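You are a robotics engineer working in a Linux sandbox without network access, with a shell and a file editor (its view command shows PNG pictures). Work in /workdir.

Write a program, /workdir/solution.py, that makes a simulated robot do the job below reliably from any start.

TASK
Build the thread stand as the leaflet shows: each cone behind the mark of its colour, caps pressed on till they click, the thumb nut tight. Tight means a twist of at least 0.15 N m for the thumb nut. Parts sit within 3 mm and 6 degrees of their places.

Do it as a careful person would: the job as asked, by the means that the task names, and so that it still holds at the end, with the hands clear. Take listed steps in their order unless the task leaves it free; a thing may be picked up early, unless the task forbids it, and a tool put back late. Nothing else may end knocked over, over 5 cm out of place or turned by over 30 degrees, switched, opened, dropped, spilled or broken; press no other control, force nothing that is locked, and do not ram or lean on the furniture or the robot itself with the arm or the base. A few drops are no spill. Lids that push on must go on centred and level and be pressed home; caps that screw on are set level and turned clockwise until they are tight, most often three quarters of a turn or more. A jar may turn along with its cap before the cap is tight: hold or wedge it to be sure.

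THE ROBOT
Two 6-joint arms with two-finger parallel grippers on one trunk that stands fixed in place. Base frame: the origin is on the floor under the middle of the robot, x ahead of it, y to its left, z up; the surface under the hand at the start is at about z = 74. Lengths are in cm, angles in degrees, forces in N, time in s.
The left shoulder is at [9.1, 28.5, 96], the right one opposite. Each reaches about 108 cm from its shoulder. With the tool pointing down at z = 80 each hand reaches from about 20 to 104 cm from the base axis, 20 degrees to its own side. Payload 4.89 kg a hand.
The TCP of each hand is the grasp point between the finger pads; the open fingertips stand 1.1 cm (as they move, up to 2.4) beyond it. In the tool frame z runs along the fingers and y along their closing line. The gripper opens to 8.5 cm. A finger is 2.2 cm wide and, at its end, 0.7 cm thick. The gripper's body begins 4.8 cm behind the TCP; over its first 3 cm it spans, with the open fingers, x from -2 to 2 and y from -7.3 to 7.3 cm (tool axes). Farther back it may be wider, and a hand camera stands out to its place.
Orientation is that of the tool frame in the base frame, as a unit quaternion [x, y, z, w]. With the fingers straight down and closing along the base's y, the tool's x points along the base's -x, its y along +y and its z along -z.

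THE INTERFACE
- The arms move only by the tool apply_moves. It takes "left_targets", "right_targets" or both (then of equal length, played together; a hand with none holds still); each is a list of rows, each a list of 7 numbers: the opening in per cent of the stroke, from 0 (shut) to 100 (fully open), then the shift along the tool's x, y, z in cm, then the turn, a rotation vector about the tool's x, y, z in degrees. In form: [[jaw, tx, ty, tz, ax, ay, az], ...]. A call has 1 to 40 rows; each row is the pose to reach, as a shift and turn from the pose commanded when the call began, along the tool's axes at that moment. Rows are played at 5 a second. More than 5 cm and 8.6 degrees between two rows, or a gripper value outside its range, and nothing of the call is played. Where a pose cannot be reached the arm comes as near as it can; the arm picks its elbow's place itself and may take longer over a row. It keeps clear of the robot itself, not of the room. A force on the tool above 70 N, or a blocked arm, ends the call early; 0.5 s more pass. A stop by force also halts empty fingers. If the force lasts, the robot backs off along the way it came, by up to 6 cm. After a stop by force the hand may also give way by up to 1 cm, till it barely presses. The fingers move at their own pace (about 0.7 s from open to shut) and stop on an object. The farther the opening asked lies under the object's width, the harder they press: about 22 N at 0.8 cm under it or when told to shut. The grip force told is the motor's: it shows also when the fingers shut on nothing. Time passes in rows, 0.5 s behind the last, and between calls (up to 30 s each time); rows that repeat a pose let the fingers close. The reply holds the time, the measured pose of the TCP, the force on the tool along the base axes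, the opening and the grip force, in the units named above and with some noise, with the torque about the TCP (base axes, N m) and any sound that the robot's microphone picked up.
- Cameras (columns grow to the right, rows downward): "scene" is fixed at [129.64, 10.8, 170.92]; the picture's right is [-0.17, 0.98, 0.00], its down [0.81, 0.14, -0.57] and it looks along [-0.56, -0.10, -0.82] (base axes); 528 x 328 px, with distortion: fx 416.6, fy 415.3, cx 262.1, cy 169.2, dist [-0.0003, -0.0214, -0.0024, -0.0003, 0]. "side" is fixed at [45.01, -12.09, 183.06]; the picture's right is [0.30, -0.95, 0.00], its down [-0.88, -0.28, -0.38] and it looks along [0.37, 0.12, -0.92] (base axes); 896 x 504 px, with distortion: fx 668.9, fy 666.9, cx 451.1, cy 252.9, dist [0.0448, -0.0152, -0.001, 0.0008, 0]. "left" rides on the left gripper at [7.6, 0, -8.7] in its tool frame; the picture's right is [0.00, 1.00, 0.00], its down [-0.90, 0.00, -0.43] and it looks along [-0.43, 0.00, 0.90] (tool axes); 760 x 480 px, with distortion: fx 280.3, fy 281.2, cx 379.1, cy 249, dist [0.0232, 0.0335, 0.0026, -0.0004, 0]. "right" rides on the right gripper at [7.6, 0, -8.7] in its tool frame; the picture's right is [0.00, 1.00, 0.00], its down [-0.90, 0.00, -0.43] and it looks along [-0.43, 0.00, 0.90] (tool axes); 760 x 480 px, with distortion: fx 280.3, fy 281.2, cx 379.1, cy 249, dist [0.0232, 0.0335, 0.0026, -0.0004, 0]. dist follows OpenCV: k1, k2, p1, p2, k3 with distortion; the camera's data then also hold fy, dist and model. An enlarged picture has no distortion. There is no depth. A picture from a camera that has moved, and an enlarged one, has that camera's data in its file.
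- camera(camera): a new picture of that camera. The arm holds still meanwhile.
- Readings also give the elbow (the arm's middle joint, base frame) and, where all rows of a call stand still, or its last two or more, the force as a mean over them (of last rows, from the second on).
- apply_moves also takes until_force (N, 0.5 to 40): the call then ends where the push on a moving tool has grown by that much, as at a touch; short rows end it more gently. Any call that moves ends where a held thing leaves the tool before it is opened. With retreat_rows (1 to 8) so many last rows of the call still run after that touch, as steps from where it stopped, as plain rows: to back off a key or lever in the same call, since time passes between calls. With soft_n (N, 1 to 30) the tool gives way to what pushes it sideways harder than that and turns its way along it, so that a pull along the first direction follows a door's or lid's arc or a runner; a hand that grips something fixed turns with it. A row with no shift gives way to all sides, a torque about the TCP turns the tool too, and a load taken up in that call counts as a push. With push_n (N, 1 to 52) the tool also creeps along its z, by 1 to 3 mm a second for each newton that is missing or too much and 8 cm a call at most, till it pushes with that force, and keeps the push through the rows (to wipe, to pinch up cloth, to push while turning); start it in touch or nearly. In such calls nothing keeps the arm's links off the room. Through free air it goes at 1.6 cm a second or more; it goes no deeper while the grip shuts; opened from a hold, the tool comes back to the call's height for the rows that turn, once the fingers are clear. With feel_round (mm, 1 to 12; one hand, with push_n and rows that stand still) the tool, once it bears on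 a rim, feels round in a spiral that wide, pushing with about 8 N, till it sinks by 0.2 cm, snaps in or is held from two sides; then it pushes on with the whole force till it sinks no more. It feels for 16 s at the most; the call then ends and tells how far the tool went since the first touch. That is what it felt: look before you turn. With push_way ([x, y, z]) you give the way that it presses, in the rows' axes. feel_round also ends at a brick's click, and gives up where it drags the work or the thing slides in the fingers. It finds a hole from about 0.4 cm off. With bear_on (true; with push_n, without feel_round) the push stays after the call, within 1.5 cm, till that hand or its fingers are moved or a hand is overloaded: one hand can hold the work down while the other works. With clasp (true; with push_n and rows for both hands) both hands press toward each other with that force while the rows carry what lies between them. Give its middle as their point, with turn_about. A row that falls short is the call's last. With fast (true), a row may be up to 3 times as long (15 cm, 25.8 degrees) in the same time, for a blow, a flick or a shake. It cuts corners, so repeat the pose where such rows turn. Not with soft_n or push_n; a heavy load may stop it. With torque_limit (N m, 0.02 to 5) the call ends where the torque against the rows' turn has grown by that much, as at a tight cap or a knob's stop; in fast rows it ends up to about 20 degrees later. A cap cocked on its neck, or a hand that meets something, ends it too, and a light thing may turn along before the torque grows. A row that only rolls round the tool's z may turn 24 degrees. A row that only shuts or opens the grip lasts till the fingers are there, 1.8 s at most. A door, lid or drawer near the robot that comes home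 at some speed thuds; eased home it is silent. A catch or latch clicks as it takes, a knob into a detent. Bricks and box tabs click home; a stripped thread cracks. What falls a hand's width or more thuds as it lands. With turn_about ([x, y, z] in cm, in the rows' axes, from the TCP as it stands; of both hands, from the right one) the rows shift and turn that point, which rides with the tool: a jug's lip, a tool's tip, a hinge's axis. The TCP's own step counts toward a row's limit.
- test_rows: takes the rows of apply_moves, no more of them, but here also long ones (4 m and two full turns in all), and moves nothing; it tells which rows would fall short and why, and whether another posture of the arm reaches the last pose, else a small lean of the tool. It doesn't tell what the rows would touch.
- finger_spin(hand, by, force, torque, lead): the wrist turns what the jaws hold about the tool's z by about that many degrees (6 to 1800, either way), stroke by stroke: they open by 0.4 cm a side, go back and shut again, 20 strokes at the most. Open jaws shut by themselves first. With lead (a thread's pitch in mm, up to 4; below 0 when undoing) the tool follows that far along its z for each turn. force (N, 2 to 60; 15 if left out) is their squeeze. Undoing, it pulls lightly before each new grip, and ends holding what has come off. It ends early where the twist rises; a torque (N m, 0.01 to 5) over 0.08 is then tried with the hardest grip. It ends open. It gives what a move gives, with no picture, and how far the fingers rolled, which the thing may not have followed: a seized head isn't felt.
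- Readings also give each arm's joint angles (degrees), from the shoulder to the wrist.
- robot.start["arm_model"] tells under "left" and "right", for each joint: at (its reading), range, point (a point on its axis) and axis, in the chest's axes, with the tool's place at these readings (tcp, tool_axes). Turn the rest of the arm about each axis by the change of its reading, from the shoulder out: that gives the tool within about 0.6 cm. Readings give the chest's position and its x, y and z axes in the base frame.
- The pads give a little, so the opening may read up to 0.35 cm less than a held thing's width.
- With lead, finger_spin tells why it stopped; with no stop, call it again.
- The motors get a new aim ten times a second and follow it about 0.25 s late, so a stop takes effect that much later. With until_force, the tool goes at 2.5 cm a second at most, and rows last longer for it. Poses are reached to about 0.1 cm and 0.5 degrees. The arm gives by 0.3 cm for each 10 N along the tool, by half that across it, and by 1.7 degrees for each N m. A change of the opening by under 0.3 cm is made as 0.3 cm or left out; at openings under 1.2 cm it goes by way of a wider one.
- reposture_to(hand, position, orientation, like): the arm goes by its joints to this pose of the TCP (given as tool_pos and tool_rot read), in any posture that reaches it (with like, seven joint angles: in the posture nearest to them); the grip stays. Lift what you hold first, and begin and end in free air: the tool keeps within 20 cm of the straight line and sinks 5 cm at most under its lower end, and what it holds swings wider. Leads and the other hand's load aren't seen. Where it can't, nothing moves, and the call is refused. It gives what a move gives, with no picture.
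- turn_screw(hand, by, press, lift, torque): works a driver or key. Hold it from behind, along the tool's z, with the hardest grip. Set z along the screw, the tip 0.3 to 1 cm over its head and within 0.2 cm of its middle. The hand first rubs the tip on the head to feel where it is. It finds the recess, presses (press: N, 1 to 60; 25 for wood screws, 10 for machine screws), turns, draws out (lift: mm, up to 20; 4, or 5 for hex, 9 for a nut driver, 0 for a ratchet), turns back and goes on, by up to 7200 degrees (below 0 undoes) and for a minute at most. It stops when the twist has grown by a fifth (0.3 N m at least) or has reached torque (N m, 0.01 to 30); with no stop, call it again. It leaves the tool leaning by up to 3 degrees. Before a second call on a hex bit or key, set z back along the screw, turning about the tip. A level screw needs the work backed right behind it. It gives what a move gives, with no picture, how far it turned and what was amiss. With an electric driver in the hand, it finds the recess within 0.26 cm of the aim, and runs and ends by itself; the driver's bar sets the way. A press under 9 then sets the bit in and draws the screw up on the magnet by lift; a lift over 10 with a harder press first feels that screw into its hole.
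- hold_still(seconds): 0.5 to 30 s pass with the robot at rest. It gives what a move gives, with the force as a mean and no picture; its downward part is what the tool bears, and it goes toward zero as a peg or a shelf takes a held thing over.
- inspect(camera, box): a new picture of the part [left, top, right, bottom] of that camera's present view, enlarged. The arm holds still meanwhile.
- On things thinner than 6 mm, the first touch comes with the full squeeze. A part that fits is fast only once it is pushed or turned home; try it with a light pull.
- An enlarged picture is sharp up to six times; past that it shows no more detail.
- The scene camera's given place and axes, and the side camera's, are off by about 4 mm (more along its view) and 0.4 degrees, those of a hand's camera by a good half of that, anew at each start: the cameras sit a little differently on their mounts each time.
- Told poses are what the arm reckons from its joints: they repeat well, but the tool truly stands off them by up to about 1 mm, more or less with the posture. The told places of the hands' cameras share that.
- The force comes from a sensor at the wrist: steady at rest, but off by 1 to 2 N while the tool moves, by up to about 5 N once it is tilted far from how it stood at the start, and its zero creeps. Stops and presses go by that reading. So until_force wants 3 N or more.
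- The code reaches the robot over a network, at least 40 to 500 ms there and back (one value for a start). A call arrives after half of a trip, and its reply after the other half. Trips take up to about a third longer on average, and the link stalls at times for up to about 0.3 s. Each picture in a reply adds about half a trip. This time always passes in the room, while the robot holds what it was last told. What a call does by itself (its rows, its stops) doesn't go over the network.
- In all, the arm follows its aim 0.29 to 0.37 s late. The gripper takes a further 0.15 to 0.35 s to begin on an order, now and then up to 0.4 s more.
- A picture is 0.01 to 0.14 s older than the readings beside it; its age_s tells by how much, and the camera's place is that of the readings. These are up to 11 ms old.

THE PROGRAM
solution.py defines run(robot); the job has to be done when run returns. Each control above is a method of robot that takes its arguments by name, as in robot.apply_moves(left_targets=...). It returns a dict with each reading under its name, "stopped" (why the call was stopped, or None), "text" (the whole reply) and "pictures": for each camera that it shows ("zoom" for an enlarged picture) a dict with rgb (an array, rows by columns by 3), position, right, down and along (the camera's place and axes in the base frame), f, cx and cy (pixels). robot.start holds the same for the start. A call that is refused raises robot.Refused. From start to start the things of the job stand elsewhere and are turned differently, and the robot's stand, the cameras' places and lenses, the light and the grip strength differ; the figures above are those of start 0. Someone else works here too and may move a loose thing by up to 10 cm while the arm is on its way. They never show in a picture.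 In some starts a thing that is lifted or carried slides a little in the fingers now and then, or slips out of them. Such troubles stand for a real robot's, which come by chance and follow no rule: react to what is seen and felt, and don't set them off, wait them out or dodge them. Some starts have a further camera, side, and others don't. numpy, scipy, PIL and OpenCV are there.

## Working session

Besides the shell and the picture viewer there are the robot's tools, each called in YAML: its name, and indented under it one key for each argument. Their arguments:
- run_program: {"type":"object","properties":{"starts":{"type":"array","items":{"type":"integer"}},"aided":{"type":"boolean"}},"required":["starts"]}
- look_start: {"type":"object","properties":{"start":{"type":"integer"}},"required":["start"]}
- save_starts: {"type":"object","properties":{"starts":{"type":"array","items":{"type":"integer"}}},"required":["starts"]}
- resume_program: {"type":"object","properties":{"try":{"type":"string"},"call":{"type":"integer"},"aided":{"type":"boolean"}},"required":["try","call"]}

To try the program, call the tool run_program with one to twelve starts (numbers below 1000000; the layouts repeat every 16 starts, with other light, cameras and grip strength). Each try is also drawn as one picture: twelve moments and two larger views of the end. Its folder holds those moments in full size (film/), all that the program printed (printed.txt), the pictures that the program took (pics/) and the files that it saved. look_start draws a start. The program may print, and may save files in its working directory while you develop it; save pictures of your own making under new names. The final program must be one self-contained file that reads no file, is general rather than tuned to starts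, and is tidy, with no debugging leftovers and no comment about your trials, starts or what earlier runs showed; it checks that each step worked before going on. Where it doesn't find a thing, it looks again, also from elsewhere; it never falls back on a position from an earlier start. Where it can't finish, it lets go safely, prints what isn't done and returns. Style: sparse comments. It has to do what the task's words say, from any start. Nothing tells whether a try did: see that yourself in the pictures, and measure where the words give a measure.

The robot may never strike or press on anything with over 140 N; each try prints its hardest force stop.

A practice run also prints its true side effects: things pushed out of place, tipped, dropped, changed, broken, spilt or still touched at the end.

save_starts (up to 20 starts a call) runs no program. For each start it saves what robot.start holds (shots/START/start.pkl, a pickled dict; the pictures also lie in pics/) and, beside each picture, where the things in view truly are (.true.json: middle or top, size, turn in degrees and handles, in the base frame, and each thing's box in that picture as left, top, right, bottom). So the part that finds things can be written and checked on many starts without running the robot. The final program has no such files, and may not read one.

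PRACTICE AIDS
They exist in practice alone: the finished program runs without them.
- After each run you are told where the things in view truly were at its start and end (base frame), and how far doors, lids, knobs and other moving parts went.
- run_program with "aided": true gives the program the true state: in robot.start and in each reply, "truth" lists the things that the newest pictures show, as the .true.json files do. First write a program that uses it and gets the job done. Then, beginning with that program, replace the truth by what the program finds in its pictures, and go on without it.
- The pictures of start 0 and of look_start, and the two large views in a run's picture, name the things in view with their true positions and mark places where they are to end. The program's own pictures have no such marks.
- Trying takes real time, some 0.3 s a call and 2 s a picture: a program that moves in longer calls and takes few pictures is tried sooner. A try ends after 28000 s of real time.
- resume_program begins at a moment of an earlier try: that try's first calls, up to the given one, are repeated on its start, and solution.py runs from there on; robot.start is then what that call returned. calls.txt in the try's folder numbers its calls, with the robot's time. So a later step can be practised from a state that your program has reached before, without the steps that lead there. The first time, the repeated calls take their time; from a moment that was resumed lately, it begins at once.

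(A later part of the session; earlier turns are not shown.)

run_program:
  starts: [207,187,182,191]
  aided: true

```text
start 207: the program ran to its end; ended at 471 s after 200 calls; force stops 0; side effects: none; picture: runs/022_start207/film.png
truly, at the start (base frame, cm): thread stand base middle [87.8, -1.1, 79.1], turned -91.0 degrees; cone cup middle [69.9, 25.2, 75.1], turned -89.0 degrees; cone holder middle [69.8, 33.1, 75.9], turned -89.0 degrees; yellow overlocker cone middle [89.7, -23.8, 77.9], turned -86.0 degrees; cone cup middle [79.4, 33.2, 75.1], turned -89.0 degrees; cone holder middle [79.5, 25.3, 75.9], turned -89.0 degrees; red overlocker cone middle [89.1, 25.5, 77.9], turned -89.0 degrees; cone cup middle [70.6, -25.0, 75.1], turned -86.0 degrees; cone holder middle [80.2, -24.4, 75.9], turned -86.0 degrees; green overlocker cone middle [90.8, -39.5, 77.9], turned -86.0 degrees; cone cup middle [80.7, -32.3, 75.1], turned -86.0 degrees; cone holder middle [71.1, -32.9, 75.9], turned -86.0 degrees; blue overlocker cone middle [88.9, 41.3, 77.9], turned -89.0 degrees; square mast middle [65.8, 1.2, 75.0], turned 41.0 degrees; thread guide middle [71.4, 1.3, 75.1], turned 93.0 degrees; cone cap middle [79.3, 41.1, 75.4], turned -89.0 degrees
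truly, at the end (base frame, cm): thread stand base middle [87.8, -1.1, 79.1], turned -91.0 degrees; cone cup middle [76.0, 30.2, 75.1], turned -88.0 degrees; cone holder middle [69.8, 33.1, 75.9], turned -89.0 degrees; yellow overlocker cone middle [89.7, -23.7, 77.9], turned -86.0 degrees; cone cup middle [86.4, 10.6, 76.2], turned -98.0 degrees; cone holder middle [79.5, 25.3, 75.9], turned -89.0 degrees; red overlocker cone middle [89.1, 25.5, 77.9], turned -89.0 degrees; cone cup middle [70.5, -24.8, 75.1], turned -87.0 degrees; cone holder middle [80.2, -24.4, 75.9], turned -86.0 degrees; green overlocker cone middle [90.8, -39.5, 77.9], turned -86.0 degrees; cone cup middle [86.0, -12.7, 76.2], turned -78.0 degrees; cone holder middle [71.1, -32.9, 75.9], turned -86.0 degrees; blue overlocker cone middle [88.9, 41.3, 77.9], turned -89.0 degrees; square mast middle [65.8, 1.2, 75.0], turned 41.0 degrees; thread guide middle [71.4, 1.3, 75.1], turned 93.0 degrees; cone cap middle [79.3, 41.1, 75.4], turned -89.0 degrees
Trying again: the right arm did not get to its place.
Trying again: the right arm did not get to its place.
Trying again: the right arm did not get to its place.
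Trying again: the right arm did not get to its place.
Trying again: the right arm did not get to its place.
Stopped: five attempts failed. Not done: the cup on pin 2, the cup on pin 3, the holder on pin 1, the holder on pin 4, the holder on pin 2, the holder on pin 3, the cone on pin 1, the cone on pin 4, the cone on pin 2, the cone on pin 3, the cap on pin 1, the cap on pin 4, the cap on pin 2, the cap on pin 3, the mast, the thread guide, the thumb nut, tightening the thumb nut.

start 187: the program ran to its end; ended at 1421 s after 653 calls; force stops 0; side effects: none; picture: runs/022_start187/film.png
truly, at the start (base frame, cm): thread stand base middle [88.8, -6.6, 79.1], turned -90.0 degrees; cone cup middle [69.2, 19.3, 75.1], turned -89.0 degrees; cone holder middle [69.1, 27.2, 75.9], turned -89.0 degrees; yellow overlocker cone middle [87.4, -31.2, 77.9], turned -83.0 degrees; cone cup middle [78.7, 27.3, 75.1], turned -89.0 degrees; cone holder middle [78.8, 19.4, 75.9], turned -89.0 degrees; red overlocker cone middle [88.4, 19.6, 77.9], turned -89.0 degrees; cone cup middle [68.3, -33.5, 75.1], turned -83.0 degrees; cone holder middle [77.8, -32.3, 75.9], turned -83.0 degrees; green overlocker cone middle [89.2, -46.9, 77.9], turned -83.0 degrees; cone cup middle [78.8, -40.2, 75.1], turned -83.0 degrees; cone holder middle [69.2, -41.3, 75.9], turned -83.0 degrees; blue overlocker cone middle [88.2, 35.4, 77.9], turned -89.0 degrees; square mast middle [66.6, -3.6, 75.0], turned 40.0 degrees; thread guide middle [72.3, -3.6, 75.1], turned 92.0 degrees; cone cap middle [78.6, 35.2, 75.4], turned -89.0 degrees
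truly, at the end (base frame, cm): thread stand base middle [88.7, -6.6, 79.1], turned -90.0 degrees; cone cup middle [87.0, -2.7, 76.2], turned -86.0 degrees; cone holder middle [87.1, 5.1, 77.4], turned -101.0 degrees; yellow overlocker cone middle [87.1, 5.1, 79.4], turned -59.0 degrees; cone cup middle [87.1, 5.1, 76.2], turned -101.0 degrees; cone holder middle [87.0, -2.7, 77.4], turned -102.0 degrees; red overlocker cone middle [87.0, -2.7, 79.4], turned -102.0 degrees; cone cup middle [87.0, -10.5, 76.2], turned -69.0 degrees; cone holder middle [87.0, -10.5, 77.4], turned -72.0 degrees; green overlocker cone middle [87.1, -10.5, 79.4], turned -55.0 degrees; cone cup middle [87.0, -18.3, 76.2], turned -40.0 degrees; cone holder middle [87.0, -18.3, 77.4], turned -69.0 degrees; blue overlocker cone middle [87.1, -18.3, 79.4], turned -125.0 degrees; square mast middle [92.8, -6.6, 85.3], turned 0.0 degrees; thread guide middle [89.4, -6.5, 93.1], turned -92.0 degrees; cone cap middle [87.0, 5.1, 83.9], turned -109.0 degrees
The thread stand is built.

start 182: the program ran to its end; ended at 1186 s after 573 calls; force stops 0; side effects: none; picture: runs/022_start182/film.png
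truly, at the start (base frame, cm): thread stand base middle [87.6, -6.4, 79.1], turned -91.0 degrees; cone cup middle [69.2, 20.6, 75.1], turned -94.0 degrees; cone holder middle [69.8, 28.5, 75.9], turned -94.0 degrees; yellow overlocker cone middle [88.9, -29.7, 77.9], turned -94.0 degrees; cone cup middle [79.4, 27.8, 75.1], turned -94.0 degrees; cone holder middle [78.8, 19.9, 75.9], turned -94.0 degrees; red overlocker cone middle [88.4, 19.1, 77.9], turned -94.0 degrees; cone cup middle [69.8, -28.5, 75.1], turned -94.0 degrees; cone holder middle [79.3, -29.1, 75.9], turned -94.0 degrees; green overlocker cone middle [87.9, -45.5, 77.9], turned -94.0 degrees; cone cup middle [78.8, -37.0, 75.1], turned -94.0 degrees; cone holder middle [69.3, -36.4, 75.9], turned -94.0 degrees; blue overlocker cone middle [89.6, 34.9, 77.9], turned -94.0 degrees; square mast middle [65.9, -4.3, 75.0], turned 34.0 degrees; thread guide middle [71.5, -5.0, 75.1], turned 85.0 degrees; cone cap middle [80.0, 35.6, 75.4], turned -94.0 degrees
truly, at the end (base frame, cm): thread stand base middle [87.6, -6.5, 79.1], turned -91.0 degrees; cone cup middle [86.0, -2.6, 76.2], turned -95.0 degrees; cone holder middle [86.0, 5.3, 77.4], turned -108.0 degrees; yellow overlocker cone middle [86.0, 5.4, 79.4], turned -68.0 degrees; cone cup middle [86.1, 5.3, 76.2], turned -104.0 degrees; cone holder middle [85.9, -2.6, 77.4], turned -108.0 degrees; red overlocker cone middle [86.0, -2.6, 79.4], turned -107.0 degrees; cone cup middle [85.9, -10.3, 76.2], turned -81.0 degrees; cone holder middle [85.8, -10.3, 77.4], turned -77.0 degrees; green overlocker cone middle [85.8, -10.3, 79.4], turned -66.0 degrees; cone cup middle [85.7, -18.1, 76.2], turned -81.0 degrees; cone holder middle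 [85.7, -18.2, 77.4], turned -82.0 degrees; blue overlocker cone middle [85.7, -18.2, 79.4], turned -131.0 degrees; square mast middle [91.8, -6.5, 85.3], turned 0.0 degrees; thread guide middle [88.5, -6.4, 93.2], turned -91.0 degrees; cone cap middle [86.0, 5.3, 83.9], turned -111.0 degrees
The thread stand is built.

start 191: the program ran to its end; ended at 1535 s after 710 calls; force stops 0; side effects: none; picture: runs/022_start191/film.png
truly, at the start (base frame, cm): thread stand base middle [87.8, -1.1, 79.1], turned -91.0 degrees; cone cup middle [69.9, 25.2, 75.1], turned -89.0 degrees; cone holder middle [69.8, 33.1, 75.9], turned -89.0 degrees; yellow overlocker cone middle [89.7, -23.8, 77.9], turned -86.0 degrees; cone cup middle [79.4, 33.2, 75.1], turned -89.0 degrees; cone holder middle [79.5, 25.3, 75.9], turned -89.0 degrees; red overlocker cone middle [89.1, 25.5, 77.9], turned -89.0 degrees; cone cup middle [70.6, -25.0, 75.1], turned -86.0 degrees; cone holder middle [80.2, -24.4, 75.9], turned -86.0 degrees; green overlocker cone middle [90.8, -39.5, 77.9], turned -86.0 degrees; cone cup middle [80.7, -32.3, 75.1], turned -86.0 degrees; cone holder middle [71.1, -32.9, 75.9], turned -86.0 degrees; blue overlocker cone middle [88.9, 41.3, 77.9], turned -89.0 degrees; square mast middle [65.8, 1.2, 75.0], turned 41.0 degrees; thread guide middle [71.4, 1.3, 75.1], turned 93.0 degrees; cone cap middle [79.3, 41.1, 75.4], turned -89.0 degrees
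truly, at the end (base frame, cm): thread stand base middle [87.8, -1.1, 79.1], turned -91.0 degrees; cone cup middle [86.2, 2.9, 76.2], turned -93.0 degrees; cone holder middle [86.3, 10.6, 77.4], turned -101.0 degrees; yellow overlocker cone middle [86.4, 10.7, 79.4], turned -62.0 degrees; cone cup middle [86.3, 10.6, 76.2], turned -98.0 degrees; cone holder middle [86.2, 2.8, 77.4], turned -108.0 degrees; red overlocker cone middle [86.2, 2.8, 79.4], turned -101.0 degrees; cone cup middle [86.1, -5.0, 76.2], turned -74.0 degrees; cone holder middle [86.1, -5.0, 77.4], turned -74.0 degrees; green overlocker cone middle [86.1, -4.9, 79.4], turned -67.0 degrees; cone cup middle [86.0, -12.7, 76.2], turned -78.0 degrees; cone holder middle [86.0, -12.8, 77.4], turned -75.0 degrees; blue overlocker cone middle [86.0, -12.8, 79.4], turned -124.0 degrees; square mast middle [92.0, -1.1, 85.3], turned 0.0 degrees; thread guide middle [88.7, -0.9, 93.2], turned -93.0 degrees; cone cap middle [86.3, 10.6, 83.9], turned -107.0 degrees
Trying again: the left arm was stopped: stopped in row 9 (left hand): the held thing left the tool; the commanded pose is now the measured one.
Trying again: no nut could be found and stood up.
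The thread stand is built.
```

```bash
cd /workdir; ls runs | tail -8; wc -l src/*.py
```

```text
020_start207
021_start208
021_start209
021_start210
022_start182
022_start187
022_start191
022_start207
   45 src/00_head.py
  193 src/10_core.py
  134 src/20_parts.py
   53 src/25_tumbled.py
  141 src/30_fixtures.py
  263 src/40_arm.py
  486 src/50_job.py
  229 src/60_top.py
 1544 total
```

```bash
cd /workdir; cat src/00_head.py src/40_arm.py
```

```text
"""Builds the overlocker thread stand: cups, holders, cones, caps, mast, thread guide, thumb nut.

The hands work leaning forward with their cameras on top: that reaches the stand, and the
camera then looks down the axis of the part in the fingers. Lengths in cm, angles in degrees.
"""
import functools
import itertools

import cv2
import numpy as np
from scipy.spatial.transform import Rotation

UP = np.array([0.0, 0.0, 1.0])
TABLE = 74.0
FLOOR = TABLE + 0.4
DECK = TABLE + 1.5
PIN_TOP = TABLE + 10.1
SOCKET_TOP = TABLE + 4.5
CLEAR = PIN_TOP + 2.5
PIN_PLACES = (11.7, 3.9, -3.9, -11.7)
SOCKET_BEHIND = 6.0
LANE = -6.6
STUD_TOP = DECK + 19.7
SEATS = {"cup": DECK, "holder": DECK + 0.4, "cone": DECK + 0.4, "cap": DECK + 7.4,
         "mast": DECK, "guide": DECK + 17.0, "nut": DECK + 18.4}
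BORE = 0.33
MARGINS = (0.1, -0.1)
TIGHT = 0.2
STROKE = 8.5
LEAN = 40.0
TINTS = {"cup": ((-0.04, 0.055), (-0.32, 0.1), (-0.15, 9)), "holder": ((-0.05, 0.045), (-0.27, 0.18), (-0.9, 0.3)),
         "cap": ((-0.07, 0.04), (-0.27, 0.2), (-9, -0.25)), "nut": ((0.09, 9), (-9, -0.22), (-9, 9)),
         "yellow": ((0.13, 9), (-9, -0.45), (-9, 9)), "red": ((-9, -0.2), (-9, -0.3), (-9, 9)),
         "green": ((0.26, 9), (-0.35, 0.3), (-9, 9)), "blue": ((-9, 0.0), (0.42, 9), (-9, 9))}
HUES = {"red": 355.0, "yellow": 48.0, "green": 132.0, "blue": 222.0}


class Setback(Exception):
    """A step went wrong in a way that another attempt may mend."""


class GiveUp(Exception):
    """The job cannot go on."""


# ---------------------------------------------------------------- arms

def attitude(heading, lean):
    """Tool axes with the camera on the side of the heading and the fingers leaning that way."""
    return yawed(heading) @ rotation([0.0, -lean, 0.0]) @ np.diag([1.0, -1.0, -1.0])


def angles(axes):
    heading = np.degrees(np.arctan2(axes[0, 1], -axes[1, 1]))
    return heading, np.degrees(np.arctan2(axes[:, 2] @ yawed(heading)[:, 0], -axes[2, 2]))


def fingertip(gap):
    """How far the fingertips stand beyond the TCP."""
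    return np.sqrt(5.715 ** 2 - (gap / 2 - 0.6) ** 2) - 3.298


def corner(gap, lean=LEAN):
    """The pads' lowest corner in the tool frame."""
    return np.array([-1.1 * np.sign(lean), 0.0, fingertip(gap)])


def pad_outline(gap):
    tip, rows = fingertip(gap), []
    for side in (1, -1):
        face = gap / 2 + 0.04
        inner, outer = side * (face + 0.14), side * (face + 0.65)
        rows += [line((1.1, inner, tip - 3.6), (1.1, inner, tip - 0.7), 16, -side),
                 line((1.1, outer, tip - 3.6), (1.1, outer, tip - 1.5), 12, side),
                 line((1.1, inner, tip - 3.75), (1.1, outer, tip - 3.75), 16, side),
                 line((1.0, inner, tip - 0.23), (1.0, outer, tip - 0.23), 12),
                 line((0.5, side * face, tip), (-0.5, side * face, tip), 8),
                 line((-1.1, side * face, tip - 3.4), (-1.1, side * face, tip - 0.8), 16)]
    return np.vstack(rows)


def hand_balls(gap):
    """Balls (x, y, z, radius) in the tool frame that cover the hand."""
    tip, half = fingertip(gap), gap / 2
    shut = 1 - gap / STROKE
    knuckle = (half + 2.5, tip - 5.1)
    links = [((half + 0.35, tip - 0.3), (half + 0.35, tip - 3.5), 0.75, 0.4),
             ((half + 0.9, tip - 1.7), (half + 1.1, tip - 4.0), 0.4, 0.55),
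             ((half + 0.9, tip - 4.3), knuckle, 0.8, 0.65),
             (knuckle, (6.2 - 0.7 * shut, -8.7 + 2.35 * shut), 0.8, 0.65),
             ((half + 0.75, tip - 4.45), (1.3, -7.75), 1.35, 0.65)]
    balls = [(x * wide, side * y, z, radius) for start, end, wide, radius in links
             for y, z in np.linspace(start, end, 6) for x in (-1, 0, 1) for side in (-1, 1)]
    balls += [(0, y, -8.2, 2.2) for y in (-2, 0, 2)] + [(0, 0, z, 4.3) for z in np.arange(-11.5, -27, -3)]
    return np.array(balls + [(8.3, 0, -10.2, 2.6)])


class Arm:
    def __init__(self, robot, side):
        self.robot, self.side = robot, side
        self.outward = 1 if side == "left" else -1
        start = robot.start
        self.root = np.array(start["chest position"]) + start["arm_model"][side]["point"][0]
        self.read(start)
        self.opening = STROKE
        self.mount = np.zeros(6)
        self.held, self.route = None, []
        self.heard = ""
        picture = start["pictures"][side]
        self.lens = dict(picture, position=(picture["position"] - self.pos) @ self.axes,
                         **{name: picture[name] @ self.axes for name in ("right", "down", "along")})

    def read(self, reply):
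        self.reply = reply
        self.pos = np.array(reply[self.side + "_tool_pos"], float)
        self.axes = Rotation.from_quat(reply[self.side + "_tool_rot"]).as_matrix()
        self.gap = reply[self.side + "_finger_gap"]
        self.force = np.array(reply.get(self.side + "_mean force", reply[self.side + "_ft_force"]))

    def twist(self, spot):
        """The torque on the resting tool about the upright through a spot, in N m."""
        self.read(self.robot.hold_still(seconds=0.5))
        return self.reply[self.side + "_wrist_torque"][2] + np.cross(self.pos - spot, self.force)[2] / 100.0

    def holds(self):
        return self.held is not None and self.gap > GRIPS[self.held.kind].width - 0.6

    def level(self):
        """The height of the held part's underside."""
        return self.point(self.held.origin)[2]

    def point(self, local):
        return self.pos + self.axes @ local

    def local(self, part):
        return Part(part.kind, (part.origin - self.pos) @ self.axes, self.axes.T @ part.axes, part.colour)

    def covers(self, eye, points):
        """Which points the pads hide from an eye."""
        rays = points[:, None] + np.linspace(0.0, 5.0, 26)[:, None] * unit(eye - points)[:, None]
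        x, y, z = np.moveaxis((rays - self.pos) @ self.axes, -1, 0)
        return np.any((np.abs(x) < 1.1) & (np.abs(np.abs(y) - self.gap / 2 - 0.7) < 0.65) & (z < fingertip(self.gap)), 1)

    def hides(self, eye, points):
        """Whether the fingers hide any of some far points from an eye."""
        balls = hand_balls(self.gap)[:-7]
        centres = self.pos + balls[:, :3] @ self.axes.T - eye
        return np.any(np.linalg.norm(np.cross(centres[:, None], unit(points - eye)), axis=2) < 0.6 * balls[:, 3:])

    def reaches(self, pos, axes):
        """Whether the pose is in reach, with the wrist wound the way that it always is in this job."""
        bearing, stretch, roll = self.posture(pos, axes)
        return stretch > 1.2 and roll > 3.0 and 3.0 < self.outward * (self.wound(pos, axes) - bearing) < 300.0

    def wrist(self, pos, axes):
        """The arm's bearing, the middle of its wrist, and the end of its forearm."""
        middle = pos - 24.2 * axes[:, 2]
        x, y, _ = middle - self.root
        bearing = np.degrees(np.arctan2(y, x) + self.outward * np.arcsin(min(1.0, 13.4 / np.hypot(x, y))))
        return bearing, middle, middle - 10.0 * unit(np.cross(axes[:, 2], yawed(bearing)[:, 1]))

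    def posture(self, pos, axes):
        """The arm's bearing, the room left to its full stretch, and the room left to its last joint's stop."""
        bearing, middle, end = self.wrist(pos, axes)
        x, y, _ = (end - middle) @ axes
        ahead, _, up = (end - self.root) @ yawed(bearing)
        return bearing, 81.7 - np.hypot(ahead, up), (self.outward * np.degrees(np.arctan2(y, x)) + 210.0) % 360.0 - 35.0

    def wrist_balls(self, pos, axes):
        bearing, middle, end = self.wrist(pos, axes)
        side = self.outward * yawed(bearing)[:, 1]
        return np.array([[*middle, 6.0]] + [[*(end + step * side), 7.5] for step in (0.0, 7.0, 14.0)])

    def wound(self, pos, axes):
        """The heading, counted the way round that the wrist can turn."""
        bearing = self.posture(pos, axes)[0]
        return bearing + self.outward * ((self.outward * (angles(axes)[0] - bearing)) % 360.0)

    def leg(self, start, end, pace):
        (pos0, axes0), (pos1, axes1) = start, end
        first = np.array([self.wound(pos0, axes0), angles(axes0)[1]])
        last = np.array([self.wound(pos1, axes1), angles(axes1)[1]])
        twist0, twist1 = (Rotation.from_matrix(attitude(*a).T @ axes).as_rotvec(degrees=True)
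                          for a, axes in ((first, axes0), (last, axes1)))
        turn = np.linalg.norm(last - first) + np.linalg.norm(twist1 - twist0)
        count = int(max(np.linalg.norm(pos1 - pos0) / pace, turn / 8.0)) + 1
        return [(pos0 + t * (pos1 - pos0), attitude(*(first + t * (last - first))) @ rotation(twist0 + t * (twist1 - twist0)))
                for t in np.arange(1, count + 1) / count]

    def send(self, rows, **options):
        rows = [[100.0 * gap / STROKE] + [float(v) for v in row] for gap, *row in rows]
        self.read(self.robot.apply_moves(**{self.side + "_targets": rows}, **options))
        self.heard += " ".join(line for line in self.reply["text"].splitlines() if line.startswith("heard"))
        return self.reply["stopped"]

    def row(self, pos, axes, origin):
        turn = Rotation.from_matrix(origin[1].T @ axes).as_rotvec(degrees=True)
        return [self.opening, *((pos - origin[0]) @ origin[1]), *turn]

    def follow(self, *stations, pace=4.0, **options):
        """Moves through poses (position, axes); tells why it stopped short, if it did."""
        origin = (self.pos, self.axes)
        path = [pose for start, end in zip((origin,) + stations, stations) for pose in self.leg(start, end, pace)]
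        while path:
            rows = list(itertools.takewhile(lambda row: np.linalg.norm(row[4:]) < 170,
                                            (self.row(*pose, origin) for pose in path[:39])))
            origin, path = path[len(rows) - 1], path[len(rows):]
            stopped = self.send(rows + rows[-1:], **options)
            if stopped:
                return stopped
        return None

    def askew(self, axes):
        return np.degrees(Rotation.from_matrix(self.axes.T @ axes).magnitude())

    def detour(self, start, end):
        """Stations nearer to the shoulder, if a wide turn between two poses would pass out of reach."""
        poses = self.leg(start, end, np.inf)
        spare = min(self.posture(*pose)[1] for pose in poses)
        if len(poses) < 6 or spare > 0.5:
            return []
        back = (3.0 - 1.2 * spare) * unit(at((start[0] + end[0]) / 2 - self.root, 0.0))
        return [(start[0] - back, start[1]), (end[0] - back, end[1])]

    def move(self, *stations, pace=4.0):
        stations = tuple(pose for start, end in zip(((self.pos, self.axes),) + stations, stations)
                         for pose in self.detour(start, end) + [end])
        for _ in range(2):
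            stopped = self.follow(*stations, pace=pace)
            if stopped:
                raise Setback(f"the {self.side} arm was stopped: {stopped}")
            if np.linalg.norm(self.pos - stations[-1][0]) < 0.6 and self.askew(stations[-1][1]) < 3.0:
                return
            stations = stations[-1:]
        raise Setback(f"the {self.side} arm did not get to its place")

    def convey(self, pos, axes):
        """Moves with the held part, and keeps the station in mind for the way back."""
        self.move((pos, axes), pace=3.0)
        self.route.append((pos, axes))

    def swing(self, spot, degrees):
        """Turns the hand about the upright through a spot."""
        turns = [yawed(turn) for turn in np.linspace(0.0, degrees, int(abs(degrees) / 7.5) + 2)[1:]]
        self.send([self.row(spot + turn @ (self.pos - spot), turn @ self.axes, (self.pos, self.axes)) for turn in turns],
                  torque_limit=0.6)

    def settle(self, local, goal, axes, within=0.058):
        """Brings a point that rides with the tool as exactly over a goal as the arm's 1 mm steps allow."""
        for _ in range(5):
            askew = self.askew(axes) > 0.55
            miss = np.abs(self.point(local) - goal)
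            if not askew and miss[:2].max() < within and miss[2] < 0.25:
                break
            aim = axes if askew else self.axes
            self.move((goal - aim @ local, aim), pace=2.0)

    def probe(self, shift, force, pace=0.5):
        """A straight move that ends at a touch; tells whether it did."""
        return self.follow((self.pos + shift, self.axes), pace=pace, until_force=force) is not None

    def nudge(self, shift):
        """Shifts the aim, whether or not the tool can follow."""
        return self.send([[self.opening, *(shift @ self.axes * min(k / 3, 1.0)), 0, 0, 0] for k in range(1, 6)])

    def grip(self, gap):
        self.opening = float(np.clip(gap, 0.0, STROKE))
        self.send([[self.opening, 0, 0, 0, 0, 0, 0]] * 2)

    def take(self, part, widest=0.0):
        """Shuts the fingers on a part; tells whether they hold it."""
        grip, opening = GRIPS[part.kind], self.opening
        self.grip(grip.width - 1.0 if part.kind in SHAPES else 0.0)
        if not grip.width - 0.35 < self.gap < max(grip.width, widest) + 0.35:
            self.grip(opening)
            return False
        self.held, self.route = self.local(part), [(self.pos, self.axes)]
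        self.held.origin[1] = 0.0
        return True

    def look(self, points=None, margin=1.0):
        """A picture from the hand, enlarged around these points if there are any."""
        if points is None:
            return View(self.robot.camera(camera=self.side)["pictures"][self.side], self.mount)
        lens = View(self.lens, self.mount)
        local = (np.atleast_2d(points) - self.pos) @ self.axes
        uv = lens.pixels(local)
        size = np.array(lens.rgb.shape[1::-1], float)
        share = np.clip(np.max((np.ptp(uv, axis=0) + 2 * margin * lens.scale(local.mean(0))) / size), 1 / 6, 0.95)
        low = np.clip((uv.min(0) + uv.max(0) - share * size) / 2, 0, (1 - share) * size)
        box = [int(v) for v in np.r_[low, low + share * size]]
        return View(self.robot.inspect(camera=self.side, box=box)["pictures"]["zoom"], self.mount)

    def calibrate(self):
        """Measures how the camera truly sits, from the open fingers in its picture."""
        pads = pad_outline(STROKE)
        view = self.look(placed(pads, self.pos, self.axes)[:, :3], 0.8)
        shifts = grid(*[(0.8, 0.08)] * 3)
        shift = shifts[edge_scores(view, pads, self.pos + shifts, self.axes).argmax()]
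        x, found = fit_outline(view, lambda x: placed(pads, self.pos + x[:3], rotation(x[3:]) @ self.axes),
                               np.r_[shift, 0, 0, 0], [0.3] * 3 + [0.15] * 3, (6, 4, 3, 2))
        if found > 0.6:
            back = rotation(-x[3:])
            eye = self.pos + back @ (view.eye - self.pos - x[:3])
            self.mount = np.r_[(eye - view.eye) @ view.axes, -x[3:] @ view.axes]
        return found > 0.6
```

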